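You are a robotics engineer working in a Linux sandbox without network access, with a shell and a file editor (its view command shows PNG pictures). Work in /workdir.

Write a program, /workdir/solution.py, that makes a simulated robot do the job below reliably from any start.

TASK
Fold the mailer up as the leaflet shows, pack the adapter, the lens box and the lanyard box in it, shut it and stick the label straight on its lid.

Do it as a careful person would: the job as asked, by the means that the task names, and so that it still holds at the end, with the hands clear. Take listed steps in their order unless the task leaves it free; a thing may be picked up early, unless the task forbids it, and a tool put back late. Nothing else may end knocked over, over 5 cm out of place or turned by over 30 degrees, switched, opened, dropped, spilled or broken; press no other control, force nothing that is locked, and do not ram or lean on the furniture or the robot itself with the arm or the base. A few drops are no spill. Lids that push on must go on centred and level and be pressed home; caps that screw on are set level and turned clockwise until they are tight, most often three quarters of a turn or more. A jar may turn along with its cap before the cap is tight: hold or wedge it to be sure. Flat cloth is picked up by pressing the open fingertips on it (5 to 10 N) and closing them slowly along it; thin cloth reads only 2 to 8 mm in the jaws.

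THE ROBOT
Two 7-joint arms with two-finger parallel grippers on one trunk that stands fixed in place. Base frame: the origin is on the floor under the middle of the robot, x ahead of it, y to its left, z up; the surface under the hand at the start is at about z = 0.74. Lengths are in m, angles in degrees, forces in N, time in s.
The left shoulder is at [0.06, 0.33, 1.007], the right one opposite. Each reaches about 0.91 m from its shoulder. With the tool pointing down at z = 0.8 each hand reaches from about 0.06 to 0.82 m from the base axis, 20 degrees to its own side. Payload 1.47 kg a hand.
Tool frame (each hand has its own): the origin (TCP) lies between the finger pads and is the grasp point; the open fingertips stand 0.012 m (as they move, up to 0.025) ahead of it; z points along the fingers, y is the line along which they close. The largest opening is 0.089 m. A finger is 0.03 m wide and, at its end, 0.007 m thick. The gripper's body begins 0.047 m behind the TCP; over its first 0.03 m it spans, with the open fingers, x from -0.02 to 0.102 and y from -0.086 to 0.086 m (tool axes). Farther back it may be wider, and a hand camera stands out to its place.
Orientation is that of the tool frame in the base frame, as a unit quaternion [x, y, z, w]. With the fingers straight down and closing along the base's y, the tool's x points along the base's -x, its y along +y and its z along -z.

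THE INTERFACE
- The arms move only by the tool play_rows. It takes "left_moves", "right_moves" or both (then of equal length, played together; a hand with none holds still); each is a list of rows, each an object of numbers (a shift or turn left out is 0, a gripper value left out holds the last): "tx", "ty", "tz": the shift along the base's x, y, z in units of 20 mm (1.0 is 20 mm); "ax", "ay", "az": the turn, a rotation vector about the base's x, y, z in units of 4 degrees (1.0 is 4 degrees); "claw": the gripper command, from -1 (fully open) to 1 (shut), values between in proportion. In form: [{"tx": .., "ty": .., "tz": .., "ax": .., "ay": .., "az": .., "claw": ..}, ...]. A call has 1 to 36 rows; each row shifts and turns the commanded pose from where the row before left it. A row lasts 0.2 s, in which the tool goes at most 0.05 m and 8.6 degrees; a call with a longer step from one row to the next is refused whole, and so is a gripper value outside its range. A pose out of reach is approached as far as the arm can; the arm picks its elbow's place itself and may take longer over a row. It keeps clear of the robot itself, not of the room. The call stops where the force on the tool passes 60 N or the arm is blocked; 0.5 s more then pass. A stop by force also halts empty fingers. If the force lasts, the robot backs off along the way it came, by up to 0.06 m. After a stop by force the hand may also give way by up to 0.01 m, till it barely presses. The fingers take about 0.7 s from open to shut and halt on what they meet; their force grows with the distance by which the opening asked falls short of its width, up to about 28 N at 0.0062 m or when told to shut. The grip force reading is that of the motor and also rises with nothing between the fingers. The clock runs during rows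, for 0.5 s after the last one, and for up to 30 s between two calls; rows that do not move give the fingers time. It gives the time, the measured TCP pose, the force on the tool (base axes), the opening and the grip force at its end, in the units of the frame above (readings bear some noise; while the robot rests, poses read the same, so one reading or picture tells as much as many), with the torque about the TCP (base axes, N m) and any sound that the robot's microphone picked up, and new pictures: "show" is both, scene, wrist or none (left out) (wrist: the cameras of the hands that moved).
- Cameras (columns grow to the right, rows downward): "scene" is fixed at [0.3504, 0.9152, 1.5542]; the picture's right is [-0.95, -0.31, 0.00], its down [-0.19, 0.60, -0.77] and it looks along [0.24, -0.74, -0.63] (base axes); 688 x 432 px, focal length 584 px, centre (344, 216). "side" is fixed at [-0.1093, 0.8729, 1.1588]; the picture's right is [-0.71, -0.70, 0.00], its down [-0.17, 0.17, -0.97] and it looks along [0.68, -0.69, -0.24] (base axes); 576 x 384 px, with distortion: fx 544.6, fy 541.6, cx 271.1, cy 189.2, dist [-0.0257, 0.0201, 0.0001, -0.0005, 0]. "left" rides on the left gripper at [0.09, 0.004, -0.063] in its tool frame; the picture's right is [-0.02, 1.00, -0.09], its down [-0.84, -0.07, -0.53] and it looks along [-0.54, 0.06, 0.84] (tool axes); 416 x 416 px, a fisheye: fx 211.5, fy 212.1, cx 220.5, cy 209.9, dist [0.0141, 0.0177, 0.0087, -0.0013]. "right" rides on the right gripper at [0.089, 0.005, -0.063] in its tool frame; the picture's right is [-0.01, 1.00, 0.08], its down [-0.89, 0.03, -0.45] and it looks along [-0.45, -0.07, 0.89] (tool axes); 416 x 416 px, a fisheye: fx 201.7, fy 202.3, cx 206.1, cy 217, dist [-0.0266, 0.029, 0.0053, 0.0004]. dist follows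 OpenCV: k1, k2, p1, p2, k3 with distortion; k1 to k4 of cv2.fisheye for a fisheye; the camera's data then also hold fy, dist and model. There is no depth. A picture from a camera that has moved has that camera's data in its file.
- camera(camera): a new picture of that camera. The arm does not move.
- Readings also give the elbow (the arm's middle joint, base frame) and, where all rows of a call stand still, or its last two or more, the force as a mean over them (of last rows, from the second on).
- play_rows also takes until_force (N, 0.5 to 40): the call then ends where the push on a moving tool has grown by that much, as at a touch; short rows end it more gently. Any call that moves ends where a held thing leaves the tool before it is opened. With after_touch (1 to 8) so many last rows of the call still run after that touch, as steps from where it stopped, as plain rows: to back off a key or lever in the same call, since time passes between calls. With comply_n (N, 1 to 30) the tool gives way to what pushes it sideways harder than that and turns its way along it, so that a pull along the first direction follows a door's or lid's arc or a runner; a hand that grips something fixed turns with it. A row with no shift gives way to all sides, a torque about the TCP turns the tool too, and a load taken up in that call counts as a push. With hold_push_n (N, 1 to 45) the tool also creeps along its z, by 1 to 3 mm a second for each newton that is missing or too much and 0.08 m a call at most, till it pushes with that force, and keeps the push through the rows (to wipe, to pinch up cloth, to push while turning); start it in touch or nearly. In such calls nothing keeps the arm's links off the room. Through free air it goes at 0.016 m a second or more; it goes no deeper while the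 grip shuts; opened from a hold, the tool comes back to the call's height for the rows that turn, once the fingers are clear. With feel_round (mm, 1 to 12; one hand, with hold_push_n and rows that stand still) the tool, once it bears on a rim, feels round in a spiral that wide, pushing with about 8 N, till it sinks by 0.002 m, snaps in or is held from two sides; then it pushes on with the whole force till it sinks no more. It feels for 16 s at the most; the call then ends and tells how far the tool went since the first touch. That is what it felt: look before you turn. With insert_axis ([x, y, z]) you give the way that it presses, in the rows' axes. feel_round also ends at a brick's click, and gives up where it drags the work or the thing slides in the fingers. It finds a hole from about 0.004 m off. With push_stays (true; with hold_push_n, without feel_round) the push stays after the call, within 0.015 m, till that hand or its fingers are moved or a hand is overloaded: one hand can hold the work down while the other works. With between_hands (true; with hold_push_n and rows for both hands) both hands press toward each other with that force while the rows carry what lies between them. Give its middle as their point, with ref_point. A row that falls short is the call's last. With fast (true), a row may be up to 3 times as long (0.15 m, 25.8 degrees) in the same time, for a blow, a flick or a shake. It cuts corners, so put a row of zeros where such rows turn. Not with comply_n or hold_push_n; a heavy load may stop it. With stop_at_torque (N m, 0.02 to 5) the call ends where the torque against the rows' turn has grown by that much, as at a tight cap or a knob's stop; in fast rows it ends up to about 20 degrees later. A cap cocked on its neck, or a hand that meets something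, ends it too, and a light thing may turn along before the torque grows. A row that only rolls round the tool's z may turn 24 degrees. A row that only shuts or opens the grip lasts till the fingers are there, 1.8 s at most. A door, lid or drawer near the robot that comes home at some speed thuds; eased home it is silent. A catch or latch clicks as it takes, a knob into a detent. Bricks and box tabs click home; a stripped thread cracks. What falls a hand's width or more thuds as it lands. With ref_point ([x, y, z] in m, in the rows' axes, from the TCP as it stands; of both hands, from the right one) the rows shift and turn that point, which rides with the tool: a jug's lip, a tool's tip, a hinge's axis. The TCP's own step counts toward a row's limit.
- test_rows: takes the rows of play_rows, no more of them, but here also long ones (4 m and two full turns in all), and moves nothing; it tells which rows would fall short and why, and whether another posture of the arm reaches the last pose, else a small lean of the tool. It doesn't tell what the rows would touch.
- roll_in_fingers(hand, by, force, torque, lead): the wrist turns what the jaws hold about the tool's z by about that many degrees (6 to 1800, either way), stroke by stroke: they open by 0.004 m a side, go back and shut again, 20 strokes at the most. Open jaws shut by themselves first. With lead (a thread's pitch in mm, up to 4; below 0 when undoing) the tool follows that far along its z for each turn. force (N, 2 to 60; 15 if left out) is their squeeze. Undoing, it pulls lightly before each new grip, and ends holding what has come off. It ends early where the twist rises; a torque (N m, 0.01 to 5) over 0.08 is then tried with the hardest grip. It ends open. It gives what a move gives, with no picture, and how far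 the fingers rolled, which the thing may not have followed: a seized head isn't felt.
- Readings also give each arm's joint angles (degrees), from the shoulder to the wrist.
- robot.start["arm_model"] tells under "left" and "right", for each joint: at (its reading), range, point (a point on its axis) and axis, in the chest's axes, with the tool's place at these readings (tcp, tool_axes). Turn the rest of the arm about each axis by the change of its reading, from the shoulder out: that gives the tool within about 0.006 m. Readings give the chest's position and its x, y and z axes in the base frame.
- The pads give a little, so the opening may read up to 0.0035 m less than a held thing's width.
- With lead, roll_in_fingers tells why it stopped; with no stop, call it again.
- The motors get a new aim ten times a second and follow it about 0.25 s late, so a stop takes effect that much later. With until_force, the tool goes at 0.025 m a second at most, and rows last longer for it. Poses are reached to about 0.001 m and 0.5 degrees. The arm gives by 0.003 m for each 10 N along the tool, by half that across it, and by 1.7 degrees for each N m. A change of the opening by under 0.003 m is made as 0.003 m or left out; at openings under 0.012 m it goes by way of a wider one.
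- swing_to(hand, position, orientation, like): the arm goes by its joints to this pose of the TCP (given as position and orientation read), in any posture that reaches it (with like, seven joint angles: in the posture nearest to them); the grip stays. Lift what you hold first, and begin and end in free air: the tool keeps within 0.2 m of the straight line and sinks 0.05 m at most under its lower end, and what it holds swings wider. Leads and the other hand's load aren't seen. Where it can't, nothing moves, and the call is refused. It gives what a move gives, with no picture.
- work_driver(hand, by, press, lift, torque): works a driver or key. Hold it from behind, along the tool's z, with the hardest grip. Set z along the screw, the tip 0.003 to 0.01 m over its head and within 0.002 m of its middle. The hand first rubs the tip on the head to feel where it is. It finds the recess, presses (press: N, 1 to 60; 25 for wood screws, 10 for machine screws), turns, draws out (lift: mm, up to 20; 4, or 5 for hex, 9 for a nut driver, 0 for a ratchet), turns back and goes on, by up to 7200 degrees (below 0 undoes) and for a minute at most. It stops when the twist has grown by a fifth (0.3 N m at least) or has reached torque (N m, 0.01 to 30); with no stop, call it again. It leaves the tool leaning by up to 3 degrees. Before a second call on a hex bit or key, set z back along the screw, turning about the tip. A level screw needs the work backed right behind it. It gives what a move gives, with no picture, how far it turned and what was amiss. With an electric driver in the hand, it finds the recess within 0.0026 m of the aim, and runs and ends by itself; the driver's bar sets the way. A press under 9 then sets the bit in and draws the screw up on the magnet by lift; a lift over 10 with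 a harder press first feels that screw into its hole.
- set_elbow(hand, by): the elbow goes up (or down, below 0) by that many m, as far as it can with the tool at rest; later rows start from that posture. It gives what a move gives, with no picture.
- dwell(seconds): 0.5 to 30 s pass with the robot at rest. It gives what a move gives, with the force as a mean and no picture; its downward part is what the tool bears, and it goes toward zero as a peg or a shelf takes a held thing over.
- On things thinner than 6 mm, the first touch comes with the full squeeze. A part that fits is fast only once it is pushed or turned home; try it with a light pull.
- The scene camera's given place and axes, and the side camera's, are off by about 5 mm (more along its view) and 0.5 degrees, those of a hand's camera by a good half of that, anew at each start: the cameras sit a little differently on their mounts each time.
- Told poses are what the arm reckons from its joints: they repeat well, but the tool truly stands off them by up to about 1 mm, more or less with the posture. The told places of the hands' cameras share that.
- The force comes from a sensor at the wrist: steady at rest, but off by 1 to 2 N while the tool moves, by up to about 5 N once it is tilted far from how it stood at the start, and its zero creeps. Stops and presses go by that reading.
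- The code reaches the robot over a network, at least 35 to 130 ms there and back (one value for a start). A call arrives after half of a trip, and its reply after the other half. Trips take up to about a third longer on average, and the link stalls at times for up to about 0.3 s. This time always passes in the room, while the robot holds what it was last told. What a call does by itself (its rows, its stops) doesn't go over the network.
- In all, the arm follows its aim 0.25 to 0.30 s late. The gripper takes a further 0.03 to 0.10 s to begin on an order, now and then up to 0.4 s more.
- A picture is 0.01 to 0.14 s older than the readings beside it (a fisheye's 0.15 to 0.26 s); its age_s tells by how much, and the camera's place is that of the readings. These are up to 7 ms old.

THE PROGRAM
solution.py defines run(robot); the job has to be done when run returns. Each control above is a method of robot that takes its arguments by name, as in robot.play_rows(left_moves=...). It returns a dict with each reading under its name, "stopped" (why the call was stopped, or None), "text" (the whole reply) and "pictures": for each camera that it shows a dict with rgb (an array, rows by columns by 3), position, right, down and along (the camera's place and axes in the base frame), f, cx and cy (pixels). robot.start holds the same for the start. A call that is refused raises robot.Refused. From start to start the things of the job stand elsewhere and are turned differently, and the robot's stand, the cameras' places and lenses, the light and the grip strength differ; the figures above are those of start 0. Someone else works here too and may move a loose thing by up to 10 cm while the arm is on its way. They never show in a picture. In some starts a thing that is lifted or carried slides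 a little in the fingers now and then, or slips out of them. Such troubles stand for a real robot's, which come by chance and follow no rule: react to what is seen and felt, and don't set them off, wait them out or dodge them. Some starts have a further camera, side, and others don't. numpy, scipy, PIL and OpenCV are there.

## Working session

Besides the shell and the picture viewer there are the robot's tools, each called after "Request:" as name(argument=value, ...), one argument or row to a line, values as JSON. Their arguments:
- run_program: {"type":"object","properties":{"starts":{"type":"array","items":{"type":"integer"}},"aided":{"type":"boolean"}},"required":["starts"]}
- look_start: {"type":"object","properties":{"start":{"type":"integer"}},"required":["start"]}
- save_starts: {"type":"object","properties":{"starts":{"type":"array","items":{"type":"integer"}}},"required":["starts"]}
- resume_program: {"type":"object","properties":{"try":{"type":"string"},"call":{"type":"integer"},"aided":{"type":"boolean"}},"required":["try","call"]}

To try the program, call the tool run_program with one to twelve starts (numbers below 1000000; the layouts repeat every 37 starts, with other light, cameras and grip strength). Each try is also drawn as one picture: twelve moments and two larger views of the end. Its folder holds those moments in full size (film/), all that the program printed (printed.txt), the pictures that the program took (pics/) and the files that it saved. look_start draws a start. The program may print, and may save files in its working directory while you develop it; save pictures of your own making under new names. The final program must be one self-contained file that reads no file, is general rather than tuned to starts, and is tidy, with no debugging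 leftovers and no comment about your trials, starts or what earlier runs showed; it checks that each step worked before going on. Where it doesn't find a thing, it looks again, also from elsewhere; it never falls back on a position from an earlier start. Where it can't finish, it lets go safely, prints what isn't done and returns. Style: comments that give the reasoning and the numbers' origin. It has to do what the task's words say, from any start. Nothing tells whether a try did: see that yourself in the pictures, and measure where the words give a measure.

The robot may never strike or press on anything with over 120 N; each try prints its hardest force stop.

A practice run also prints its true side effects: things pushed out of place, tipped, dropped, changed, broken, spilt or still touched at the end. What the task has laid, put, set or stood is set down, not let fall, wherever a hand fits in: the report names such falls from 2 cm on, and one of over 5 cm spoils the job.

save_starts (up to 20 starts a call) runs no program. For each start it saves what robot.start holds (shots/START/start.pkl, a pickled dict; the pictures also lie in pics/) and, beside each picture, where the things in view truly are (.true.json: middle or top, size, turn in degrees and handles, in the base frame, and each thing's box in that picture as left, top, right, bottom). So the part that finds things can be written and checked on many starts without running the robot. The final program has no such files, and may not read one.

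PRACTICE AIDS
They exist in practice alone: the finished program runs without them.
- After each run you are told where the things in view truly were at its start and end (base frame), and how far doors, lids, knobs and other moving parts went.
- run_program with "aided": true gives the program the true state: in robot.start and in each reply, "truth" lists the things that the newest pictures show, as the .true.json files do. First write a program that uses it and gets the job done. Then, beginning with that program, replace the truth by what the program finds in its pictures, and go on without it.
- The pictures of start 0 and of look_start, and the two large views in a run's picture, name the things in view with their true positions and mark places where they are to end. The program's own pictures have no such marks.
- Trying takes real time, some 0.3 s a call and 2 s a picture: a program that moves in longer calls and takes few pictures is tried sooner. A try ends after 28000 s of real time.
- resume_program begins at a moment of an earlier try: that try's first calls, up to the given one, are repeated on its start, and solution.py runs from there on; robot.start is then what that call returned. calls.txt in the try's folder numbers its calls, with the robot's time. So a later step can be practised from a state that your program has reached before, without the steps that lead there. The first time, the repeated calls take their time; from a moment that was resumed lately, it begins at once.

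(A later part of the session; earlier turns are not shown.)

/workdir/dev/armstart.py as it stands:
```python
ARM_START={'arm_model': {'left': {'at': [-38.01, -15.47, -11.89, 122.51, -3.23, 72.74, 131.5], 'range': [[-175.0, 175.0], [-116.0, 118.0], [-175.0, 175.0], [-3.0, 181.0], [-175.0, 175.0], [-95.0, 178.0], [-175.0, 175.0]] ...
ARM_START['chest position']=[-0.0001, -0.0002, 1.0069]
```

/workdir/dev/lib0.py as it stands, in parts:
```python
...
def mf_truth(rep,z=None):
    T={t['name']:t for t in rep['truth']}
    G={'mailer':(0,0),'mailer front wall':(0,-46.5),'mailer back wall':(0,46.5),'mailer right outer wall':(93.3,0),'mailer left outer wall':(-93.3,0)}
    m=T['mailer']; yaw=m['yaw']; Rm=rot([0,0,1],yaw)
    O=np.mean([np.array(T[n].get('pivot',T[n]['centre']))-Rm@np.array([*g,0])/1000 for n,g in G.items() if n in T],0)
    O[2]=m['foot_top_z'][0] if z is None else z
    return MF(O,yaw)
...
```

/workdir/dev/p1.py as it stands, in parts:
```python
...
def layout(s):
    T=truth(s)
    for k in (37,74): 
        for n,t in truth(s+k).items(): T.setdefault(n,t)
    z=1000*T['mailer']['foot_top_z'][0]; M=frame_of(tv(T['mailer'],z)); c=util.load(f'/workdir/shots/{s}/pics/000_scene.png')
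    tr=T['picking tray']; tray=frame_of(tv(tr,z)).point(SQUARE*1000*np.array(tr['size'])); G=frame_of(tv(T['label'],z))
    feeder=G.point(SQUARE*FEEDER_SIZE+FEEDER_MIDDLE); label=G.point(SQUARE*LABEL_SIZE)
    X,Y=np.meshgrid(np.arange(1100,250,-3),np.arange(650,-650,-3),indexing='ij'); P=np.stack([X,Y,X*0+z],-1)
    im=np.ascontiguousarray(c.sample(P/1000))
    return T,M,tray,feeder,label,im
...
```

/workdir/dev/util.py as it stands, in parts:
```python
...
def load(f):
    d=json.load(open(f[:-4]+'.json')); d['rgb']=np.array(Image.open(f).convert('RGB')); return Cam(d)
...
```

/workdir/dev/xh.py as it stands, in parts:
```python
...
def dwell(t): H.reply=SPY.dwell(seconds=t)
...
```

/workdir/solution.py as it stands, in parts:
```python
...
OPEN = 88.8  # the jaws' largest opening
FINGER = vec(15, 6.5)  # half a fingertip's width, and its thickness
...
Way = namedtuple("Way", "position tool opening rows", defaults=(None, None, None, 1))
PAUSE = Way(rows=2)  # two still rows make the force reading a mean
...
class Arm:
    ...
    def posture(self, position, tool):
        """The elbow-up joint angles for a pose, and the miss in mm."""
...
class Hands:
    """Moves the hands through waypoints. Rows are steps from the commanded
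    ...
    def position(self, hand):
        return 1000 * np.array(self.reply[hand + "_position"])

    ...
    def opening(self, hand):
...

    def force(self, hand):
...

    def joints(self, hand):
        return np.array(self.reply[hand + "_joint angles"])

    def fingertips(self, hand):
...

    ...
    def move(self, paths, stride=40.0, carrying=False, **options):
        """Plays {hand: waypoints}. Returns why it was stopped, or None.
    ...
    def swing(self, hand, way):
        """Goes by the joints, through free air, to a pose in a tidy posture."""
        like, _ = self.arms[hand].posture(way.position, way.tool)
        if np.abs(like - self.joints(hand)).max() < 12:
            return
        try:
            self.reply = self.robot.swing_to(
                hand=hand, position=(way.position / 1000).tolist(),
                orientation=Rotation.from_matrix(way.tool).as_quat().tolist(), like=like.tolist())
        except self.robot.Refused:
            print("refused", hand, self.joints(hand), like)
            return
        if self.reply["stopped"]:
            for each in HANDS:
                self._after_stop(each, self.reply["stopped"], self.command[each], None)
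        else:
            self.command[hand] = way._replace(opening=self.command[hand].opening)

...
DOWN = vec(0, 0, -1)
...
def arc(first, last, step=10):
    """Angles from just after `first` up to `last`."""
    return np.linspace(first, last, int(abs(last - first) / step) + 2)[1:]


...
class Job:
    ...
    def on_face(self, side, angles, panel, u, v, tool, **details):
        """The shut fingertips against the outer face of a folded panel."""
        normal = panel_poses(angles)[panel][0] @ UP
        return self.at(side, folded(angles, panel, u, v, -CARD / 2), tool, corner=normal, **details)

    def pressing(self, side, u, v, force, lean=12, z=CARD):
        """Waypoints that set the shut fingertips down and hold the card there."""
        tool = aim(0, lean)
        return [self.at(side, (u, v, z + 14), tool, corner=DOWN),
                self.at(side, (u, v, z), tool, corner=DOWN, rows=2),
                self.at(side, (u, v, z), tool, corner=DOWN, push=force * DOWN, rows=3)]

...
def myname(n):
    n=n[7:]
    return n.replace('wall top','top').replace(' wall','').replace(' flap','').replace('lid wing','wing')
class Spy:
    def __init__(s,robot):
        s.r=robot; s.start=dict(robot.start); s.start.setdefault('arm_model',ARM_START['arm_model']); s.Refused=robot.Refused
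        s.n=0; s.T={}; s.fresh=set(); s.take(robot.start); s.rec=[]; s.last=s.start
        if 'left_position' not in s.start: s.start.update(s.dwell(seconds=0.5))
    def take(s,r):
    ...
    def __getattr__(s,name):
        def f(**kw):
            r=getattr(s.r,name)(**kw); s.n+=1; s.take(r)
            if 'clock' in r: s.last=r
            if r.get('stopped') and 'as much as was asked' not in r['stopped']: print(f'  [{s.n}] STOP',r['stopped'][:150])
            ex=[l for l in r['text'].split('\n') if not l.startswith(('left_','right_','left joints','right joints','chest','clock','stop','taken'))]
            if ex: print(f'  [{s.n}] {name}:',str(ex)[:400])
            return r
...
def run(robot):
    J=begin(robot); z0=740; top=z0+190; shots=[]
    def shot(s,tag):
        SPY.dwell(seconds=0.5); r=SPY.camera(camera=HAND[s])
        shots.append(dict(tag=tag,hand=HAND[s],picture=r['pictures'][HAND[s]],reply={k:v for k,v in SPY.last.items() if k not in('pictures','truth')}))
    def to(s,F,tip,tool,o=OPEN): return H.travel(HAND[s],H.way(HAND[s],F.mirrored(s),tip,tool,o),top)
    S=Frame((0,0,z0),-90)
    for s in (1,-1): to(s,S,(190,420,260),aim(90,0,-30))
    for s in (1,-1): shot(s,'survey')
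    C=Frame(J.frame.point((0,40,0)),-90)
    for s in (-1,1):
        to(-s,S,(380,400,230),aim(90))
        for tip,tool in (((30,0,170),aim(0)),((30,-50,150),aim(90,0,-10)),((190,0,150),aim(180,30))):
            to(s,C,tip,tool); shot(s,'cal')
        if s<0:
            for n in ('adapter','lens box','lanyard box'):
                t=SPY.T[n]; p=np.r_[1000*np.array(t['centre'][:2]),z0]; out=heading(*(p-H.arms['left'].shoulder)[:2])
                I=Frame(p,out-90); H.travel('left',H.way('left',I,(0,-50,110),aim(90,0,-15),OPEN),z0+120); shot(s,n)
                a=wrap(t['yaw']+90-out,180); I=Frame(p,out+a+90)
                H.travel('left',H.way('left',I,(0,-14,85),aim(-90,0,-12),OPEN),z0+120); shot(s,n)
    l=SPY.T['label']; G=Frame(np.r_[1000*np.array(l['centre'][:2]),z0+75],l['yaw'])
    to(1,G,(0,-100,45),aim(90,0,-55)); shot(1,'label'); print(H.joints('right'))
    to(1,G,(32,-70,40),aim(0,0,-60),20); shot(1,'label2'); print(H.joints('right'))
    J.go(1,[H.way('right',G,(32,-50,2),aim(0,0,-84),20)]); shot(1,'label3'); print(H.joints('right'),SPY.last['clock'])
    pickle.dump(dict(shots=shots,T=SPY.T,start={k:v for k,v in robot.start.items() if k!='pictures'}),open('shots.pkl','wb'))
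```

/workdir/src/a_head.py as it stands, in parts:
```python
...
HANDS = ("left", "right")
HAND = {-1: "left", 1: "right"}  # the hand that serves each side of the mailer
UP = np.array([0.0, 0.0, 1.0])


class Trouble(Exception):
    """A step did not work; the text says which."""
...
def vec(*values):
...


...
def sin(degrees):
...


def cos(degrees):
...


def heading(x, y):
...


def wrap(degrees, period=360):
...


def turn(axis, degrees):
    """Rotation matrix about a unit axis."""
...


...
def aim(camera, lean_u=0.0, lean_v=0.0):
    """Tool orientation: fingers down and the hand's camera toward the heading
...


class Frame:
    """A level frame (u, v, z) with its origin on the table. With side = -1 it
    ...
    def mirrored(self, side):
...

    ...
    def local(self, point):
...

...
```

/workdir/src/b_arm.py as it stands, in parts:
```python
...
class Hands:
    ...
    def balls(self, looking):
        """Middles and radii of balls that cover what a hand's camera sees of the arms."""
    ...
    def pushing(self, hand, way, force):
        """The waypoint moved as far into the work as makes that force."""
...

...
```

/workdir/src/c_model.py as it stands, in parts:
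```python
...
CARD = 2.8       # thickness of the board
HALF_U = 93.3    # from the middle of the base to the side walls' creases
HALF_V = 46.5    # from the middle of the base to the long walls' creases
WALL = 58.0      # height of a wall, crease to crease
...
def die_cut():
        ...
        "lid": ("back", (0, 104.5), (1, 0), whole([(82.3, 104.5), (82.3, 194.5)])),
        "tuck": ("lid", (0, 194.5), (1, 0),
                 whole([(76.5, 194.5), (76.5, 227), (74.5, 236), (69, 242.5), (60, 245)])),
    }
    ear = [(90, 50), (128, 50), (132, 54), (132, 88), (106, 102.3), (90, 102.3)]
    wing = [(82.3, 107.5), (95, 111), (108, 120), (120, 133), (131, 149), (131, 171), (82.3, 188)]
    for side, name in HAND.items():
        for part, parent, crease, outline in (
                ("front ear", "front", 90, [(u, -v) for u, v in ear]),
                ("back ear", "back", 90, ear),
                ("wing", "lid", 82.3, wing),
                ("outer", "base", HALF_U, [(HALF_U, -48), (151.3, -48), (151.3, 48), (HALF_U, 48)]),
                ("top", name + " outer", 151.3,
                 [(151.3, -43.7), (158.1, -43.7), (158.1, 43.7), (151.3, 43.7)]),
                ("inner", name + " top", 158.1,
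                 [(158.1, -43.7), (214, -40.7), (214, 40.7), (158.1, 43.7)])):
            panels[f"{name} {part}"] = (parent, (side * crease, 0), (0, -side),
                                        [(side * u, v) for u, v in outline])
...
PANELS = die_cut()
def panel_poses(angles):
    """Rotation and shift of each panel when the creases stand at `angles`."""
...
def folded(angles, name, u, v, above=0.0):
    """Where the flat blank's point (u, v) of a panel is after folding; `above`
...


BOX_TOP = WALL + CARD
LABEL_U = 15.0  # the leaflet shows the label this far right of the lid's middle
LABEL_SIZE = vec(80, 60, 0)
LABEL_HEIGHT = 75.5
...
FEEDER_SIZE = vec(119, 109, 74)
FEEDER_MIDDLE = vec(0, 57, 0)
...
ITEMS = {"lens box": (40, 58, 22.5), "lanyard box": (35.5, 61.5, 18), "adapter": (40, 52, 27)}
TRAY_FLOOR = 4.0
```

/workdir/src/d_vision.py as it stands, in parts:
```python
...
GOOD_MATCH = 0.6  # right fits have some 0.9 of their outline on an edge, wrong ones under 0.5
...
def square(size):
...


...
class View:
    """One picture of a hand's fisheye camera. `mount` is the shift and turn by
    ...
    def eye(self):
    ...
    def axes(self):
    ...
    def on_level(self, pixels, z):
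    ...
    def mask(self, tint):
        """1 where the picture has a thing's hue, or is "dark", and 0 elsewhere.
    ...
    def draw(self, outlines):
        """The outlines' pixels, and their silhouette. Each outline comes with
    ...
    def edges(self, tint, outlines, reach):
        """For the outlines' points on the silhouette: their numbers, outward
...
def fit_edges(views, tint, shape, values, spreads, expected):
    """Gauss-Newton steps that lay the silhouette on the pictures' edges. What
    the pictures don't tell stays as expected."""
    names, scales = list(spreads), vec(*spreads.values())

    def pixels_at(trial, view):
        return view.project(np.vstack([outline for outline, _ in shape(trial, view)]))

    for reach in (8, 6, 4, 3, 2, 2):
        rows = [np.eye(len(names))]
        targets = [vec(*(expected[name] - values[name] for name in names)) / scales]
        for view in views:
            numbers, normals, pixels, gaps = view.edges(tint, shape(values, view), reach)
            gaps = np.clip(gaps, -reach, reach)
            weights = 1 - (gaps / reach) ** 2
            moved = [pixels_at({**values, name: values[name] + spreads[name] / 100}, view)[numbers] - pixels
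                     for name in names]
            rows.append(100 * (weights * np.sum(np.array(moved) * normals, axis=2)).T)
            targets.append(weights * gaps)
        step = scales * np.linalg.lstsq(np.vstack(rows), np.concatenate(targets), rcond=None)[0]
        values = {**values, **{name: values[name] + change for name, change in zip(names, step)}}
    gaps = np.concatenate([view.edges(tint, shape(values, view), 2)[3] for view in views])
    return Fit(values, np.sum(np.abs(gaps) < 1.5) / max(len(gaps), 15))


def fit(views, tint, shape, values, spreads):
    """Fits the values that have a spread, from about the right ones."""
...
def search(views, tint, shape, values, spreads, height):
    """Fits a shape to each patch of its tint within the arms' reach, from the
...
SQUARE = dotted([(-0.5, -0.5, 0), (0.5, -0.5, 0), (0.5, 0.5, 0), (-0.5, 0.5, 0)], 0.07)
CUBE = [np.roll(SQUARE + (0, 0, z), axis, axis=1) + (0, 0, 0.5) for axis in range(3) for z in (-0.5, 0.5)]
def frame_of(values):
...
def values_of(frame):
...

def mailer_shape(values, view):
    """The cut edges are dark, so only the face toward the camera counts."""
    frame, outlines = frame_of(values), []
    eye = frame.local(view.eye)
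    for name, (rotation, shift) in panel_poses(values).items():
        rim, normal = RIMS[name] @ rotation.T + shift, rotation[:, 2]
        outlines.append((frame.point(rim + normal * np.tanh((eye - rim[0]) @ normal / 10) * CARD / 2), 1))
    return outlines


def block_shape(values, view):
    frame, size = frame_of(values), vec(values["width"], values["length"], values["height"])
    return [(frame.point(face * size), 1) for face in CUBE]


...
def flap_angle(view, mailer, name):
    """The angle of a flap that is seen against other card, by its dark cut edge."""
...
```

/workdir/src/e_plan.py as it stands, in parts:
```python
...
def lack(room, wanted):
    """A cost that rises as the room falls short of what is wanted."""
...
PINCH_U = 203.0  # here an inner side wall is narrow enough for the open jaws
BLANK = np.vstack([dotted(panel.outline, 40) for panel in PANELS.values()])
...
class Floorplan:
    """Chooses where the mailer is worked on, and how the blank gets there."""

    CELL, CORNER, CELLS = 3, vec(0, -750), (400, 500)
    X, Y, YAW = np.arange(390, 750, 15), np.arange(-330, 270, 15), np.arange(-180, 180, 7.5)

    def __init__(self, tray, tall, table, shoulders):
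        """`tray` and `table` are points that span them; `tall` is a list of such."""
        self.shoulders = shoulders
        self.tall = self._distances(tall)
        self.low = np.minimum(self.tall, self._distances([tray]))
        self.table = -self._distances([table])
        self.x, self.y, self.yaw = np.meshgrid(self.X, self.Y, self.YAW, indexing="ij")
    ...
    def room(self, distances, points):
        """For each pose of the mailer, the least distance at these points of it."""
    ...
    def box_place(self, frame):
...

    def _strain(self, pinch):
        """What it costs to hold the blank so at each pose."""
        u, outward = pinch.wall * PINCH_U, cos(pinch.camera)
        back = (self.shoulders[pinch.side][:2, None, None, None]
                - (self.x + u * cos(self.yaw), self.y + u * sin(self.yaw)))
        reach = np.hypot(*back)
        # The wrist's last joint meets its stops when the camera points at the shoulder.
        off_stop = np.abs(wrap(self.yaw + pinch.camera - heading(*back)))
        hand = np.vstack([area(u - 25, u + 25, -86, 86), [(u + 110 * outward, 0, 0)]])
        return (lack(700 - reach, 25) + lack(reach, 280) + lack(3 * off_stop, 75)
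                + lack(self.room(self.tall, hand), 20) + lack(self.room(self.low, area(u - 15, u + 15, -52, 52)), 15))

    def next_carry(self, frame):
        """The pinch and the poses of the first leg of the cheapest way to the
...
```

View /workdir/tmp/a.png

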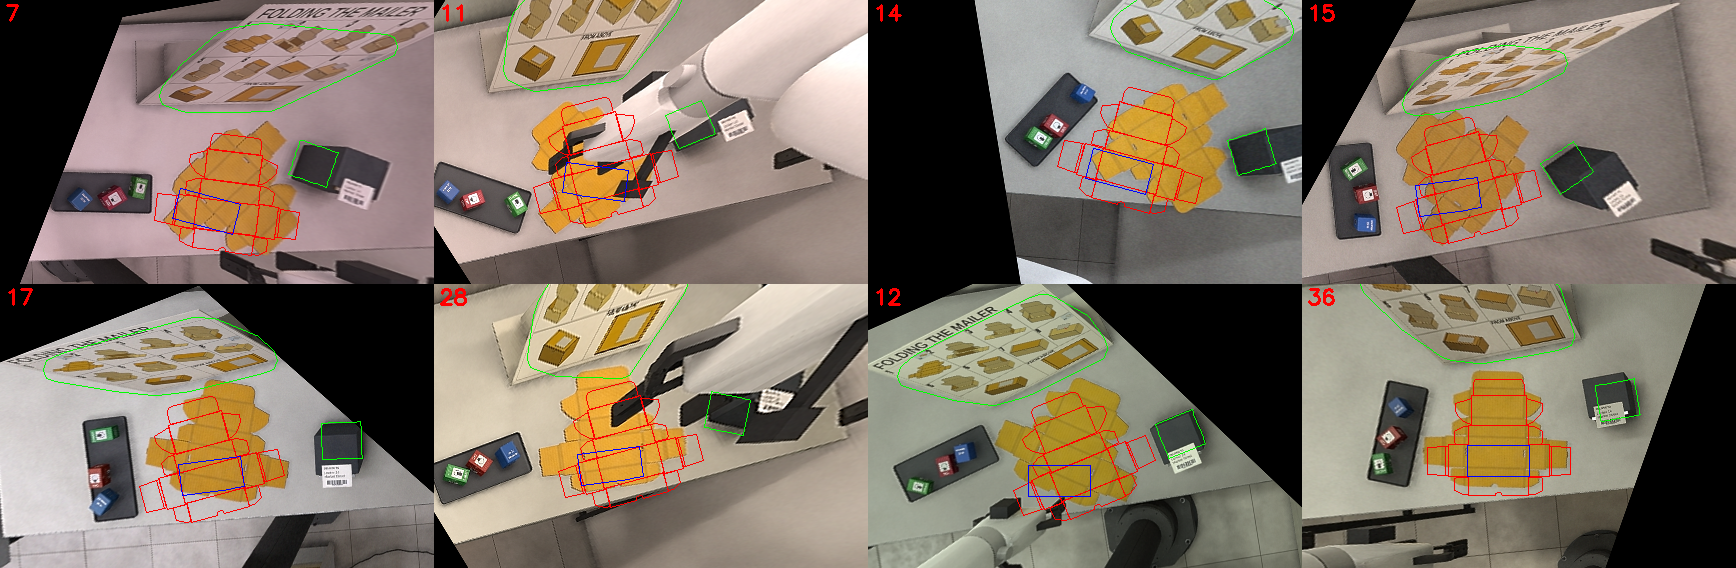

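```bash
cd /workdir && cp src/f_job.py dev/f_job_old.py && cat > src/f_job.py <<'E'


# ---------------------------------------------------------------- looking round

MAILER_SPREADS = {"x": 12, "y": 12, "yaw": 5}
FEEDER_SPREADS = {"x": 10, "y": 10, "yaw": 6}
ITEM_SPREADS = {"x": 8, "y": 8, "yaw": 10, "width": 2, "length": 3, "height": 0.6}
MOUNT_SPREADS = (2, 2, 5, 0.3, 0.3, 0.3)  # the data sheet's errors, most along the view


def arc(first, last, step=10):
    """Angles from just after `first` up to `last`."""
    return np.linspace(first, last, int(abs(last - first) / step) + 2)[1:]


def stay(seconds):
    return Way(rows=round(5 * seconds))


def check(condition, trouble):
    if not condition:
        raise Trouble(trouble)


class Bench:
    """What is known of the things on the table, and the moves and looks that
    all steps share. A side, -1 or 1, names the left or the right hand."""

    def __init__(self, robot):
        self.robot, self.hands = robot, Hands(robot)
        self.mounts = {hand: np.zeros(6) for hand in HANDS}
        self.mailer = {"z": 740.0}  # its pose and the angles of its creases
        self.feeder, self.tray, self.leaflet = None, None, []
        self.packed = {}  # name: width

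    @property
    def frame(self):
        return frame_of(self.mailer)

    @property
    def table(self):
        return self.mailer["z"]

    def at(self, side, tip, tool, opening=0.0, frame=None, **details):
        """A waypoint in the mailer's frame, with +u toward that hand's side,
        or in another frame as it is."""
        return self.hands.way(HAND[side], frame or self.frame.mirrored(side), tip, tool, opening, **details)

    def facing(self, side, point):
        """The frame under a shoulder with v toward a point, and the point's v."""
        shoulder = self.hands.arms[HAND[side]].shoulder[:2]
        out = point[:2] - shoulder
        return Frame((*shoulder, self.table), heading(*out) - 90), np.linalg.norm(out)

    def go(self, side, ways, other=None, **options):
        """Moves a hand, and the other one along. Tells whether a touch ended it."""
        paths = {HAND[side]: ways, HAND[-side]: other}
        stopped = self.hands.move({hand: own for hand, own in paths.items() if own}, **options)
        check(not stopped or "until_force" in options and "touch" in stopped, stopped)
        return bool(stopped)

    def travel(self, side, way, height=165, **options):
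        """Crosses over to a pose, high enough to dip without meeting the feeder."""
        stopped = self.hands.travel(HAND[side], way, self.table + height, **options)
        check(not stopped, stopped)

    def overlook(self, side, x=420, y=190, z=260):
        """Holds a camera high over the table, looking straight down."""
        self.travel(side, self.at(side, (side * y, x, z), aim(90, 0, -30), OPEN, Frame((0, 0, self.table), -90)), 220)

    def park(self, side):
        self.overlook(side, 470, 400, 240)

    def station(self, side):
        """Beside the mailer, where the camera looks down along its walls."""
        self.travel(side, self.at(side, (200, 0, 125), aim(180, 30)))

    def look(self, side):
        hand = HAND[side]
        self.hands.reply = self.robot.dwell(seconds=0.5)  # a picture is up to 0.26 s old
        picture = self.robot.camera(camera=hand)["pictures"][hand]
        return View(picture, hand, self.mounts[hand], self.hands.balls(hand))

    def lookouts(self, sides, views=()):
        """The views at hand, and then new ones from one place after another."""
        if views:
            yield views
        for place in ((420, 190, 260), (500, 340, 280), (560, 160, 280)):
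            for side in sides:
                self.overlook(side, *place)
            yield [self.look(side) for side in sides]

    @staticmethod
    def find(name, lookouts, *sought):
        """Searches set after set of views. Returns the values and those views."""
        for views in lookouts:
            found = search(views, *sought)
            if found.match > GOOD_MATCH:
                return found.values, views
        raise Trouble(f"the {name} is not to be seen")

    def locate(self, side, *creases):
        """Takes the mailer's pose and these creases' angles from a new picture.
        If it isn't near where it was, it is searched for."""
        views, spreads = [self.look(side)], {**MAILER_SPREADS, **dict.fromkeys(creases, 8)}
        values, match = fit(views, "card", mailer_shape, self.mailer, spreads)
        if match < GOOD_MATCH:
            before = self.hands.command[HAND[side]]
            values, views = self.find("mailer", self.lookouts([side], views), "card", mailer_shape,
                                      self.mailer, spreads, 20)
            self.travel(side, before)
        self.mailer = values
        return views[0]

    def touch_blank(self, side):
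        """The table's height, felt through the panel nearest to that arm."""
        spots = self.frame.point([(0, 0, 0), (0, 150, 0), (-120, 0, 0), (120, 0, 0)])
        frame, ahead = min((self.facing(side, spot) for spot in spots), key=lambda each: abs(each[1] - 500))
        above = partial(self.at, side, tool=aim(90), frame=frame, corner=DOWN)
        self.travel(side, above((0, ahead, 14)))
        check(self.go(side, [above((0, ahead, -6), rows=14)], until_force=3), "the blank was not felt")
        self.hands.reply = self.robot.dwell(seconds=0.5)
        height = self.hands.fingertips(HAND[side])[2] - CARD
        self.go(side, [above((0, ahead, 120))])
        return height

    def calibrate(self, views, spreads):
        """Fits how the cameras sit on the hands, along with the flat blank's
        pose: only the true mounts make views from all sides agree."""
        mounts = {(hand, index): spread for hand in HANDS for index, spread in enumerate(MOUNT_SPREADS)}

        def shape(values, view):
            view.mount[:] = [values[view.hand, index] for index in range(6)]
            return mailer_shape(values, view)

        start = {**self.mailer, **dict.fromkeys(mounts, 0.0)}
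        values, match = fit_edges(views, "card", shape, start, {**spreads, **mounts}, start)
        self.mailer = {name: values[name] for name in self.mailer}
        return match > 0.9

    def survey(self):
        """Finds the blank, the table's height and what stands round about."""
        spreads = {**MAILER_SPREADS, "z": 8}
        self.mailer, views = self.find("blank", self.lookouts((1, -1)), "card", mailer_shape,
                                       {**self.mailer, **dict.fromkeys(PANELS, 0.0)}, spreads, CARD)
        middle = self.frame.point((0, 50, 0))
        near = 1 if middle[1] < 0 else -1
        for side in (-near, near):
            self.park(-side)
            frame, ahead = self.facing(side, middle)
            ahead = min(ahead, 570)
            for tip, tool in (((-30, ahead, 170), aim(180)), ((0, ahead - 40, 130), aim(90, 0, -25)),
                              ((30, ahead, 170), aim(0))):
                self.travel(side, self.at(side, tip, tool, OPEN, frame))
                views.append(self.look(side))
        check(self.calibrate(views, spreads), "the blank moved while it was being looked at")
        self.mailer["z"] = self.touch_blank(near)
        check(self.calibrate(views, MAILER_SPREADS), "the table was not felt where it was seen")
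        self.park(near)
        views = [self.look(1), self.look(-1)] + views[:2]
        self.feeder, _ = self.find("label", self.lookouts([1], views[::2]), "dark", feeder_shape,
                                   {"z": self.table}, FEEDER_SPREADS, 50)
        self.tray, _ = self.find("tray", self.lookouts([-1], views[1::2]), "dark", block_shape,
                                 sized(self.table, TRAY_SIZE), {**ITEM_SPREADS, "width": 8, "length": 16}, 8)
        self.leaflet = other_card(views, self.mailer)

    def floorplan(self, standing):
        """The table reaches at least round all that stands, or stood, on it."""
        tray = frame_of(self.tray).point(SQUARE * size_of(self.tray))
        feeder = frame_of(self.feeder).point(SQUARE * FEEDER_SIZE + FEEDER_MIDDLE)
        label = frame_of(self.feeder).point(SQUARE * LABEL_SIZE)
        return Floorplan(tray, [feeder, label, *self.leaflet], np.vstack([tray, feeder, standing]),
                         {side: self.hands.arms[hand].shoulder for side, hand in HAND.items()})


# ---------------------------------------------------------------- folding

INWARD = vec(-1, 0, 0)
FORWARD = vec(0, -1, 0)


class Folding(Bench):
    """A crease comes to rest at a little over half the angle to which it was
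    bent, so what is to stand upright by itself is bent far over and held."""

    def on_face(self, side, angles, panel, u, v, tool, **details):
        """The shut fingertips against the outer face of a folded panel."""
        normal = panel_poses(angles)[panel][0] @ UP
        return self.at(side, folded(angles, panel, u, v, -CARD / 2), tool, corner=normal, **details)

    def pressing(self, side, u, v, force, lean=12):
        """Waypoints that set the shut fingertips down and hold the card there."""
        above = partial(self.at, side, tool=aim(0, lean), corner=DOWN)
        return [above((u, v, CARD + 14)), above((u, v, CARD), rows=2),
                above((u, v, CARD), push=force * DOWN, rows=3)]

    def tipped(self, side, way, degrees, pivot=115):
        """A waypoint that goes along as the mailer is tipped toward that side."""
        point, tipping = self.frame.point((side * pivot, 0, 0)), turn(self.frame.axes[:, 1], side * degrees)
        return way._replace(position=point + tipping @ (way.position - point), tool=tipping @ way.tool)

    def pinch_blank(self, side, wall, camera):
        """Takes an inner side wall by its edges. Returns how to place that grip."""
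        def jaws(z=0.0, opening=76.0, frame=None, **details):
            way = self.at(side, (wall * PINCH_U, 0, z), aim(camera), 84, frame or self.frame, **details)
            return way._replace(opening=opening)

        for _ in range(3):  # the blank may be moved while the hand is on its way
            above = jaws(105, OPEN)
            self.travel(side, above)
            self.locate(side)
            if np.linalg.norm(jaws(105).position - above.position) < 10:
                break
        self.go(side, [jaws(90, OPEN), jaws(12, OPEN), jaws(-0.7, OPEN, rows=4), jaws(-0.7), PAUSE])
        check(80 < self.hands.opening(HAND[side]) < 86.5, "the blank's side wall is not in the jaws")
        return jaws

    def place_blank(self):
        """Drags the blank to where both hands have room, facing the robot."""
        self.plan = self.floorplan(self.frame.point(0.9 * BLANK))
        for _ in range(6):
            carry = self.plan.next_carry(self.frame)
            if carry is None:
                return
            pinch, frames = carry
            planned, jaws = self.frame, self.pinch_blank(*pinch)
            if np.linalg.norm(self.frame.origin - planned.origin) < 15:
                self.go(pinch.side, [jaws(3)] + [jaws(4, frame=frame) for frame in frames[1:]], carrying=True)
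                self.mailer.update(values_of(frames[-1]))
            self.go(pinch.side, [jaws(1, rows=2), jaws(1, OPEN), jaws(12, OPEN, rows=2), jaws(125, OPEN)])
            self.locate(pinch.side)
            self.park(pinch.side)
        raise Trouble("the blank does not follow the hand")

    def raise_front(self):
        """The right hand lifts its side of the blank, so that the left one can
        take the front wall by its faces and turn it up against the table."""
        def astride(angle, opening=0.0, back=0.0, **details):
            tool = aim(0, 0, max(angle, 48) - 90)
            rim = folded({"front": angle}, "front", -30, -HALF_V - WALL, -CARD / 2)
            return self.at(-1, rim + (26 - back) * tool[:, 2], tool, opening, pad=FORWARD, **details)

        def lifted(way):
            return self.tipped(-1, way, 20, HALF_U)

        jaws = self.pinch_blank(1, 1, 180)
        self.go(1, [self.tipped(-1, jaws(degrees / 2), degrees, HALF_U) for degrees in arc(0, 20, 5)], carrying=True)
        self.travel(-1, lifted(astride(0, 64, 70)))
        self.go(-1, [lifted(astride(0, 64, rows=5)), PAUSE]); self.note('astride', -1)
        self.go(-1, [lifted(astride(angle, 64 - 1.2 * angle)) for angle in arc(0, 48, 8)] + [lifted(astride(48))]); self.note('gripped', -1)
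        self.go(-1, [self.tipped(-1, astride(48), degrees, HALF_U) for degrees in arc(20, 0, 4)],
                [self.tipped(-1, jaws(degrees / 2 + 1), degrees, HALF_U) for degrees in arc(20, 0, 4)]); self.note('down', -1)
        self.go(1, [jaws(1, OPEN), jaws(12, OPEN, rows=2), jaws(125, OPEN)])
        self.go(-1, [astride(angle) for angle in arc(48, 112, 8)] + [stay(1.6)]); self.note('turned', -1)
        self.go(-1, [astride(angle) for angle in arc(112, 62, 8)]
                + [Way(opening=30), astride(62, 30, 70)._replace(opening=None)])
        self.mailer["front"] = 58.0
        self.locate(1, "front")
        check(self.mailer["front"] > 40, "the front wall has not come up")

    def crease_front(self):
        """The ears stop the wall at about 140 degrees, which leaves it at 84."""
        def against(angle, lean, radius, **details):
            return self.on_face(-1, {"front": angle}, "front", 35, -HALF_V - radius, aim(90, 0, -lean), **details)

        hold, ready = self.pressing(1, 45, 25, 35, 20), self.at(-1, (35, -115, 70), aim(90, 0, -40))
        self.travel(1, self.at(1, (90, 25, 100), aim(0, 20)))
        self.travel(-1, ready)
        self.go(-1, [self.at(-1, (35, -100, 22), aim(90, 0, -40))], [self.at(1, (45, 25, 70), aim(0, 20))] + hold)
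        self.go(-1, [against(angle, 40, 44) for angle in arc(40, 110, 14)]
                + [against(125, 32, 47), against(138, 25, 50),
                   against(142, 25, 50, push=vec(0, 9, -33), rows=3), stay(4)]); self.note('pressed', -1)
        self.go(-1, [against(138, 25, 50, rows=2), against(110, 30, 50), against(80, 35, 50), ready])
        self.go(1, hold[1::-1] + [self.at(1, (60, 0, 90), aim(0, 15))])
        self.mailer["front"] = 82.0
        self.station(-1)
        self.locate(-1, "front")
        check(self.mailer["front"] > 72, "the front wall does not stay up")

    def rim_grip(self, side, opening=0.0, lift=0.0, **details):
        """The jaws astride the front wall, above what is packed."""
        u, z, lean = (30, 38, 2) if self.packed else (45, 25, 15)
        return self.at(side, (u, -HALF_V - 0.5, z + lift), aim(0, lean, -1), opening, **details)

    def hold(self, side):
        """Takes the front wall and bears down on it. Returns the grip."""
        self.go(side, [self.at(side, (60, -60, 105), aim(0, 10), 32), self.rim_grip(side, 32, 55),
                       self.rim_grip(side, 32, rows=3), self.rim_grip(side), self.rim_grip(side, push=7 * DOWN)])
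        return self.rim_grip(side)

    def release(self, side, grip, opening=32, back=60):
        self.go(side, [grip._replace(rows=2), Way(opening=opening), Way(grip.position - back * grip.tool[:, 2])])

    def aside(self, side):
        """Where a hand waits to hold the front wall."""
        return self.at(side, (190, -70, 130), aim(0, 10), 32)

    def crank(self, angle, radius=178, u=55, lean=(53, 0), **details):
        """The left fingertips behind the back wall, lid and tuck, which turn as one."""
        return self.on_face(-1, {"back": angle}, "back", u, HALF_V + radius, aim(180, *lean), **details)

    def raise_back(self):
        """Tipping the blank lifts its left side, so that a finger gets under the tuck."""
        tool, grip, hold = aim(180, 53), self.hold(1), self.pressing(1, 45, -20, 30)
        self.go(1, [self.tipped(1, grip._replace(rows=5), 17)], [self.at(-1, (190, 160, 130), aim(180, 40)),
                                                                self.at(-1, (150, 225, 100), tool)])
        self.go(-1, [self.at(-1, (125, 225, 18), tool), self.at(-1, (58, 225, 18), tool, rows=3)]); self.note('under', -1)
        self.go(1, [grip._replace(rows=4)])
        self.release(1, grip)
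        self.go(1, [self.at(1, (45, -15, 75), aim(0, 12), rows=3)] + hold); self.note('held', -1)
        self.go(-1, [self.crank(angle) for angle in arc(10, 95)] + [stay(2)]
                + [self.crank(angle) for angle in arc(95, 30, 14)] + [self.crank(30, u=170)])
        self.go(1, hold[1::-1] + [self.at(1, (170, 0, 40), aim(0, -2))])
        self.mailer["back"] = 42.0
        self.station(-1)
        self.locate(-1, "front", "back", "lid")
        check(self.mailer["back"] > 25, "the back wall has not come up")

    def crease_back(self):
        """The lid swings over the base, so the right hand holds the blank down by its side wall."""
        hold, start, crank = self.pressing(1, 200, 0, 30, -2), self.mailer["back"] - 10, self.crank
        self.go(-1, [crank(start, u=190), crank(start)], hold)
        self.go(-1, [crank(angle) for angle in arc(start, 92)]
                + [crank(110, 170, 50, (50, 18)), crank(125, 140, 45, (40, 25)),
                   crank(132, 100, 40, (30, 25)), crank(136, 50, 35, (20, 25)),
                   crank(142, 50, 35, (20, 25), push=vec(0, -9, -33), rows=3), stay(4)]); self.note('pressed', -1)
        self.go(-1, [crank(136, 50, 35, (20, 25), rows=2), crank(110, 52, 45, (35, 30)),
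                     self.at(-1, (70, 90, 70), aim(180, 45, 30)), self.at(-1, (110, 150, 90), aim(180, 45, 15)),
                     self.at(-1, (190, 110, 110), aim(180, 35))])
        self.go(1, hold[1::-1] + [self.at(1, (200, 0, 90), aim(0)), self.aside(1)])
        self.mailer.update(back=82.0, lid=0.0)
        self.station(-1)
        self.locate(-1, "front", "back", "lid")
        check(self.mailer["back"] > 72, "the back wall does not stay up")

    def begin_side(self, side):
        """One hand goes to work on its side while the other takes the front wall."""
        self.station(side)
        self.travel(-side, self.aside(-side))
        self.locate(side, "front", "back", "lid")
        grip = self.hold(-side)
        self.locate(side, "front", "back", "lid")
        return grip

    def fold_ears(self, side):
        """Sweeps each ear in to about 150 degrees. The back wall yields by
        some degrees under that push, and the finger follows it."""
        give = 40 * cos(self.mailer["back"])
        front, behind, back = aim(180, 35), aim(205, 50, -15), aim(165, 55, -15)

        def tips(tool, *places, z=26):
            return [self.at(side, (u, v, z), tool) for u, v in places]

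        self.go(side, tips(front, (130, -88), z=80) + tips(front, (122, -88)))
        self.go(side, tips(front, (122, -35), (114, -21), (95, -16), (79, -18), (73, -25)) + [stay(2.4)], stride=18); self.note('front ear', side)
        self.go(side, tips(front, (125, -22)) + tips(behind, (146, 0), (146, 92), z=52) + tips(behind, (124, 92)))
        self.go(side, tips(behind, (122, 35), (114, 22)) + tips(back, (95, 15), (79, 19 + give), (72, 26 + give))
                + [stay(2.4)], stride=18); self.note('back ear', side)
        self.go(side, tips(back, (90, 22), (125, 22)) + [self.at(side, (200, 0, 125), aim(180, 30))])
        ears = [f"{HAND[side]} {end} ear" for end in ("front", "back")]
        self.mailer.update(dict.fromkeys(ears, 85.0))
        view = self.locate(side, "front", "back", "lid")
        print("ears", [flap_angle(view, self.mailer, ear) for ear in ears])

    def raise_side(self, side, grip):
        """Tipping the mailer lifts the side wall, so that a finger gets under it."""
        def lifting(u, z, lean, **details):
            tool = aim(180, lean)
            return self.at(side, vec(u, -10, z) - FINGER[0] * tool[:, 0], tool, **details)

        self.go(side, [lifting(245, 120, 53)], [self.tipped(-side, grip._replace(rows=5), 17)])
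        self.go(side, [lifting(225, 85, 53, rows=2), lifting(180, 62, 53, rows=3)]); self.note('under', side)
        self.go(side, [lifting(172, 62, 53, rows=5), lifting(148, 82, 50, rows=2), lifting(90, 102, 40, rows=3), stay(2)],
                [grip._replace(rows=5), self.hands.pushing(HAND[-side], grip, 8 * DOWN)]); self.note('90', side)
        self.go(side, [lifting(160, 95, 35), self.at(side, (200, 0, 125), aim(180, 30))])
        walls = {f"{HAND[side]} {part}": angle for part, angle in (("outer", 35.0), ("top", 0.0), ("inner", 0.0))}
        self.mailer.update(walls)
        self.locate(side, "front", "back", "lid", *walls)

    def hold_lid(self, side):
        """Takes the lid by its edge, which sets the back wall upright. Returns the grip."""
        def jaws(u=70, v=HALF_V, opening=0.0, **details):
            return self.at(side, (u, v, 120 + (u - 70) / 4), aim(0, 55), opening, **details)

        lid = folded(self.mailer, "lid", 0, 165)[1]
        self.go(side, [self.at(side, (150, -50, 120), aim(0, 30)), jaws(185, 0, 70), jaws(175, lid, 70),
                       jaws(70, lid, 70, rows=4), jaws(opening=20, rows=4), jaws(), jaws(push=8 * DOWN, rows=2)])
        self.mailer["back"] = 86.0
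        return jaws()

    def roll_side(self, side):
        """The inner pad leads the wall's end over the ears and down inside;
        the jaws squeeze the double wall, and a press clicks its tab into the base."""
        def astride(u, z, opening, lean=0, **details):
            return self.at(side, (u, -6, z), aim(-90, lean) @ turn((0, 1, 0), -8), opening, pad=INWARD, **details)

        self.go(side, [self.at(side, (215, -15, 100), aim(180)), astride(205, 66, 56)])
        self.go(side, [astride(175, 74, 56), astride(140, 95, 56), astride(107, 103, 56), astride(72, 92, 56)], stride=18); self.note('45', side)
        self.go(side, [astride(53, 66, 56, -4), astride(53, 50, 52, -9), astride(57, 30, 46, -14)], stride=12); self.note('130', side)
        self.go(side, [astride(69, 21, 34, -14), astride(79, 22, 19, -9), astride(87.5, 26, 6, -2), PAUSE,
                       astride(87.5, 19, 6, -2, rows=3), PAUSE], stride=5); self.note('seat', side)
        self.go(side, [astride(76, 22, 30, rows=2), astride(76, 75, 30), astride(88, 75, 0, -8),
                       astride(88, 63, 0, -8, rows=2), astride(88, 62, 0, -8, push=18 * DOWN, rows=3), stay(2)]); self.note('home', side)
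        self.go(side, [astride(88, 72, 0, -8, rows=2), astride(110, 120, 0),
                       self.at(side, (190, -20, 120), aim(-120)), self.at(side, (200, 0, 125), aim(180, 30))])
        self.mailer.update({f"{HAND[side]} {part}": 90.0 for part in ("outer", "top", "inner", "front ear", "back ear")})
        self.locate(side, "front", "back", "lid")

    def fold_left(self):
        grip = self.begin_side(-1)
        self.fold_ears(-1)
        self.raise_side(-1, grip)
        self.release(1, grip)
        grip = self.hold_lid(1)
        self.locate(-1, "front", "back", "lid", "left outer")
        self.roll_side(-1)
        self.release(1, grip, 50, 100)
        self.go(1, [self.at(1, (220, -20, 150), aim(0, 30))])

    def fold_right(self):
        grip, place = self.begin_side(1), self.plan.box_place(self.frame)
        self.mailer.update(values_of(place))
        self.go(-1, [grip._replace(position=grip.position + 2 * UP), self.rim_grip(-1, lift=2, rows=6),
                     self.rim_grip(-1, push=7 * DOWN, rows=2)], [PAUSE, self.at(1, (200, 0, 125), aim(180, 30), rows=6)])
        grip = self.rim_grip(-1)
        self.locate(1, "front", "back", "lid")
        self.fold_ears(1)
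        self.raise_side(1, grip)
        self.roll_side(1)
        self.release(-1, grip)
        self.go(-1, [self.aside(-1)])

    def fold_wing(self, side):
        """One finger sweeps the wing forward and round until the jaws pinch it
        against the lid, which that push draws forward from its rest."""
        def jaws(u, v, z=80, lean=60, opening=45, **details):
            return self.at(side, (u, v, z), aim(180, lean), opening, pad=FORWARD, **details)

        grip, wing = self.begin_side(side), f"{HAND[side]} wing"
        behind = folded(self.mailer, "lid", 0, 140)[1] + 32
        self.go(side, [jaws(185, 50, 100, 50), jaws(165, behind, 84), jaws(120, behind)])
        self.go(side, [jaws(120, 26), jaws(113, 14), jaws(98, 16, 90, 65), jaws(76, 22, 101, 70, 40),
                       jaws(58, 28, 106, 75, 28), jaws(50, 36, 106, 75, 16), jaws(48, 38, 106, 75, 12), stay(3)], stride=12); self.note('swept', side)
        self.go(side, [jaws(58, 20, 106, 75, 40), jaws(90, 18, 106, 70), jaws(190, 10, 110, 50),
                       self.at(side, (200, 0, 125), aim(180, 30))], stride=25)
        self.mailer[wing] = 92.0
        view = self.locate(side, "back", "lid")
        print("wing", flap_angle(view, self.mailer, wing))
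        self.release(-side, grip)
        self.go(-side, [self.at(-side, (60, -70, 120), aim(0, 10), 32), self.aside(-side)])

    def backstop(self):
        """The right fingertips behind the back wall, so that the box can't tip or slide back."""
        tool = aim(90, 45, 25)
        return [self.at(1, (190, 80, 120), tool), self.at(1, (150, 80, 90), tool),
                self.at(1, (45, 62, 24), tool, corner=FORWARD),
                self.at(1, (25, HALF_V - 1, 20), tool, corner=FORWARD, rows=3)]

    def crease_tuck(self):
        """Takes the tuck from its side and turns it; the lid follows on its spring."""
        def pinch(lid, tuck, opening=0.0, u=62, v=226, back=90, **details):
            angles = {"back": back, "lid": lid, "tuck": tuck}
            tool = panel_poses(angles)["tuck"][0] @ np.array([[0, 0, -1], [-1, 0, 0], [0, 1, 0]])
            return self.at(-1, folded(angles, "tuck", u, v), tool, opening, **details)

        self.travel(1, self.backstop()[0])
        self.locate(-1, "back", "lid", "tuck")
        self.go(1, self.backstop())
        now = partial(pinch, self.mailer["lid"], self.mailer["tuck"], back=self.mailer["back"])
        self.travel(-1, self.at(-1, (190, 40, 220), aim(0, 80)))
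        self.go(-1, [now(45, 130), now(45, rows=3), now()]); self.note('pinched', -1)
        self.go(-1, [pinch(angle / 6, angle) for angle in arc(0, 95, 8)]
                + [pinch(angle, 95) for angle in arc(16, 25, 8)] + [stay(2)]); self.note('tuck', -1)
        self.go(-1, [pinch(angle, 120 - angle) for angle in arc(25, 50, 5)] + [stay(2)]); self.note('lid', -1)
        self.go(-1, [pinch(30, 56, rows=4), pinch(30, 56, 36), pinch(30, 56, 36, 62, 272, rows=2),
                     pinch(30, 56, 36, 130, 280), self.at(-1, (200, -40, 170), aim(0, 60))])
        self.mailer.update(lid=24.0, tuck=51.0)
        self.station(-1)
        self.locate(-1, "back", "lid", "tuck")

    def shut_lid(self):
        """With the jaws astride the lid's corner, the front finger steers the
        tuck behind the front wall; then the back one presses the lid home."""
        def astride(lid, tuck, down, lean, opening, clear=0.0, **details):
            spot = folded({"back": 90, "lid": lid, "tuck": tuck}, "tuck", 0, 194.5 + down, -CARD / 2 - clear)
            return self.at(-1, spot, aim(180, 0, lean), opening, pad=FORWARD, **details)

        def on_lid(lid, opening, lean, **details):
            spot = folded({"back": 90, "lid": lid}, "lid", 0, 156.5, -CARD / 2)
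            return self.at(-1, spot, aim(180, 0, lean), opening, pad=-FORWARD, **details)

        self.go(-1, [self.at(-1, (110, -20, 175), aim(180, 15), 60), astride(26, 52, 39, 0, 60, 18),
                     astride(33, 58, 40, 0, 56, rows=3), PAUSE]); self.note('on', -1)
        self.go(-1, [astride(39, 72, 39, 0, 54), astride(42, 87, 38, 0, 54), astride(44, 103, 37, -2, 50),
                     astride(46, 120, 36, -11, 41), PAUSE], stride=6); self.note('114', -1)
        self.go(-1, [astride(54, 120, 36, -19, 41), astride(62, 118, 35, -24, 41), PAUSE], stride=6); self.note('in', -1)
        self.go(-1, [on_lid(68, 41, -17), on_lid(74, 42, -10), on_lid(80, 45, -4), PAUSE], stride=4); self.note('80', -1)
        self.go(-1, [on_lid(84, 64, 0, rows=4), on_lid(93, 64, 0), PAUSE], stride=4); self.note('home', -1)
        self.go(-1, [on_lid(85, 64, 0, rows=2), self.at(-1, (0, -38, 110), aim(180), 64),
                     self.at(-1, (200, 0, 125), aim(180, 30))], [stay(1.6)] + self.backstop()[::-1])
        self.mailer.update(back=90.0, lid=91.0, tuck=90.0)
        self.locate(-1, "front", "back", "lid")
        check(self.mailer["back"] + self.mailer["lid"] > 175, "the lid does not stay shut")
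E
cat > src/g_pack.py <<'E'


# ---------------------------------------------------------------- packing

PACK_LEAN = -12  # leaning toward its camera keeps the hand off the upright lid
PACK_V = 3.0  # the tuck needs the room along the front wall
SLACK = 5.0  # by which the jaws open to let go between neighbours
WALL_ROOM = 62.0  # farther out, the outer finger's link would meet the side wall


class Packing(Bench):
    """The left hand lays the three things side by side across the mailer."""

    def floor(self, values):
        """The height of what a thing stands on."""
        place = frame_of(values).origin
        if np.all(np.abs(self.frame.local(place)[:2]) < (HALF_U, HALF_V)):
            return self.table + CARD
        on_tray = np.all(np.abs(frame_of(self.tray).local(place)[:2]) < size_of(self.tray)[:2] / 2)
        return self.table + TRAY_FLOOR * on_tray

    def find_item(self, name, views=()):
        values, views = self.find(name, self.lookouts([-1], views), name, block_shape,
                                  sized(self.table + TRAY_FLOOR, ITEMS[name]), ITEM_SPREADS, 15)
        values["z"] = self.floor(values)
        return fit_edges(views, name, block_shape, values, ITEM_SPREADS, values).values

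    def over_item(self, frame, lean, height, back=0.0, opening=0.0, **details):
        """The jaws across a frame's u, with their tips so high, and drawn back so far."""
        tool = aim(-90, 0, lean)
        return self.at(-1, height * UP - back * tool[:, 2], tool, opening, frame, **details)

    def choose_grip(self, item):
        """The frame, lean and width of the grip that the box needs or, where
        that is out of reach, of one that leans far toward the shoulder."""
        arm = self.hands.arms["left"]
        for lean, quarter in ((PACK_LEAN, 0), (25, 0), (25, 90), (45, 0), (45, 90), (60, 0), (60, 90)):
            options = []
            for half in (0, 180):
                frame = Frame(frame_of(item).origin, item["yaw"] + quarter + half)
                postures = [arm.posture(*self.over_item(frame, lean, height)[:2]) for height in (10, 105)]
                if all(miss < 1 and abs(joints[6]) < 172 for joints, miss in postures):
                    options.append((abs(postures[0][0][6]), half, frame))
            if options:
                return min(options)[2], lean, item["length" if quarter else "width"]
        raise Trouble("it lies out of reach")

    def pick(self, name):
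        """Takes a thing by its upper part, looking again from just above it.
        Returns the grip's frame, lean and height, and the width felt."""
        self.park(-1)
        item = self.find_item(name, [self.look(-1)])
        for _ in range(4):
            frame, lean, width = self.choose_grip(item)
            self.travel(-1, self.over_item(frame, lean, 15, 70, width + 11), 125)
            seen, item = item, self.find_item(name, [self.look(-1)])
            turned = wrap(item["yaw"] - seen["yaw"], 180)
            if np.linalg.norm(frame_of(item).origin - frame.origin) < 12 and abs(turned) < 12:
                break
        else:
            raise Trouble(f"the {name} keeps moving")
        frame, height = Frame(frame_of(item).origin, frame.yaw + turned), max(ITEMS[name][2] - 13, 8)
        jaws = partial(self.over_item, frame, lean, height)
        self.go(-1, [jaws(40, width + 11)])
        check(not self.go(-1, [jaws(0, width + 11)], until_force=6), f"the fingers met something beside the {name}")
        self.go(-1, [jaws(0, width)._replace(opening=width - 6), PAUSE]); self.note('gripped ' + name, -1)
        felt = self.hands.opening("left")
        check(felt > width - 5, f"the {name} is not in the jaws")
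        self.go(-1, [Way(self.hands.command["left"].position + 45 * UP, rows=3)], carrying=True)
        return frame, lean, height, felt

    def set_down(self, frame, lean, height, width):
        jaws = partial(self.over_item, frame, lean)
        self.go(-1, [jaws(height + 14, 0, width, rows=4)._replace(opening=None)], carrying=True)
        self.go(-1, [jaws(height - 2, 0, width, rows=8)._replace(opening=None)], until_force=3); self.note('set', -1)
        self.go(-1, [Way(self.hands.position("left")), Way(opening=width + SLACK + 1), PAUSE])
        self.go(-1, [jaws(height + 25, 0, width + SLACK + 1, rows=3), jaws(height + 25, 65, width + SLACK + 1)])

    def fetch_nearer(self, frame, lean, height, width):
        """Sets a far thing down on the clearest table in easy reach."""
        facing, _ = self.facing(-1, frame.origin)
        spot = Frame(self.plan.free_spot(self.frame), facing.yaw + 180)
        self.travel(-1, self.over_item(spot, lean, height + 50, 0, width)._replace(opening=None), 0, carrying=True)
        self.set_down(spot, lean, height, width)

    def slot(self, u, v=PACK_V):
        return Frame(self.frame.point((u, v, CARD)), self.mailer["yaw"])

    def over_box(self, u, height=102, v=-10, opening=None):
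        """The left hand above the mailer's walls and in front of its lid."""
        way = self.over_item(self.slot(u, v), PACK_LEAN, height, 0, 40 if opening is None else opening)
        return way._replace(opening=opening)

    def watch_box(self):
        self.travel(1, self.at(1, (225, 0, 130), aim(180, 30)))
        return self.locate(1, "front", "back", "lid")

    def in_box(self, view, name):
        """A thing's pose and size if it is seen in the mailer, else None."""
        values, match = search([view], name, boxed_shape(self.mailer), sized(self.table + CARD, ITEMS[name]),
                               ITEM_SPREADS, 20)
        if match > 0.4 and np.all(np.abs(self.frame.local(frame_of(values).origin)[:2]) < (70, 20)):
            return values
        return None

    def pack(self, name):
        """The first two go to the right and the left end, the last between them."""
        frame, lean, height, width = self.pick(name)
        if lean != PACK_LEAN:
            self.fetch_nearer(frame, lean, height, width)
            frame, lean, height, width = self.pick(name)
        u = (WALL_ROOM - width / 2, width / 2 - WALL_ROOM, self.gap_middle())[len(self.packed)]
        self.travel(-1, self.over_box(-210, v=-40), 120, carrying=True)
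        self.watch_box()
        self.go(-1, [self.over_box(-130, v=-20), self.over_box(u)], stride=30, carrying=True); self.note('over', -1)
        self.set_down(self.slot(u), PACK_LEAN, height, width)
        self.packed[name] = width
        if len(self.packed) == 2:
            self.make_room()
        self.go(-1, [self.over_box(u), self.over_box(-130, v=-20), self.over_box(-210, v=-40)])
        check(self.in_box(self.watch_box(), name), f"the {name} is not in the mailer")

    def gap_middle(self):
        right, left = [*self.packed.values(), 0, 0][:2]
        return (left - right) / 2

    def make_room(self):
        """Opening the jaws between the first two pushes them nearer to the walls
        than a hand could set them, so that the last fits with a finger on each side."""
        u, wide = self.gap_middle(), 2 * (72 - FINGER[1]) - sum(self.packed.values())
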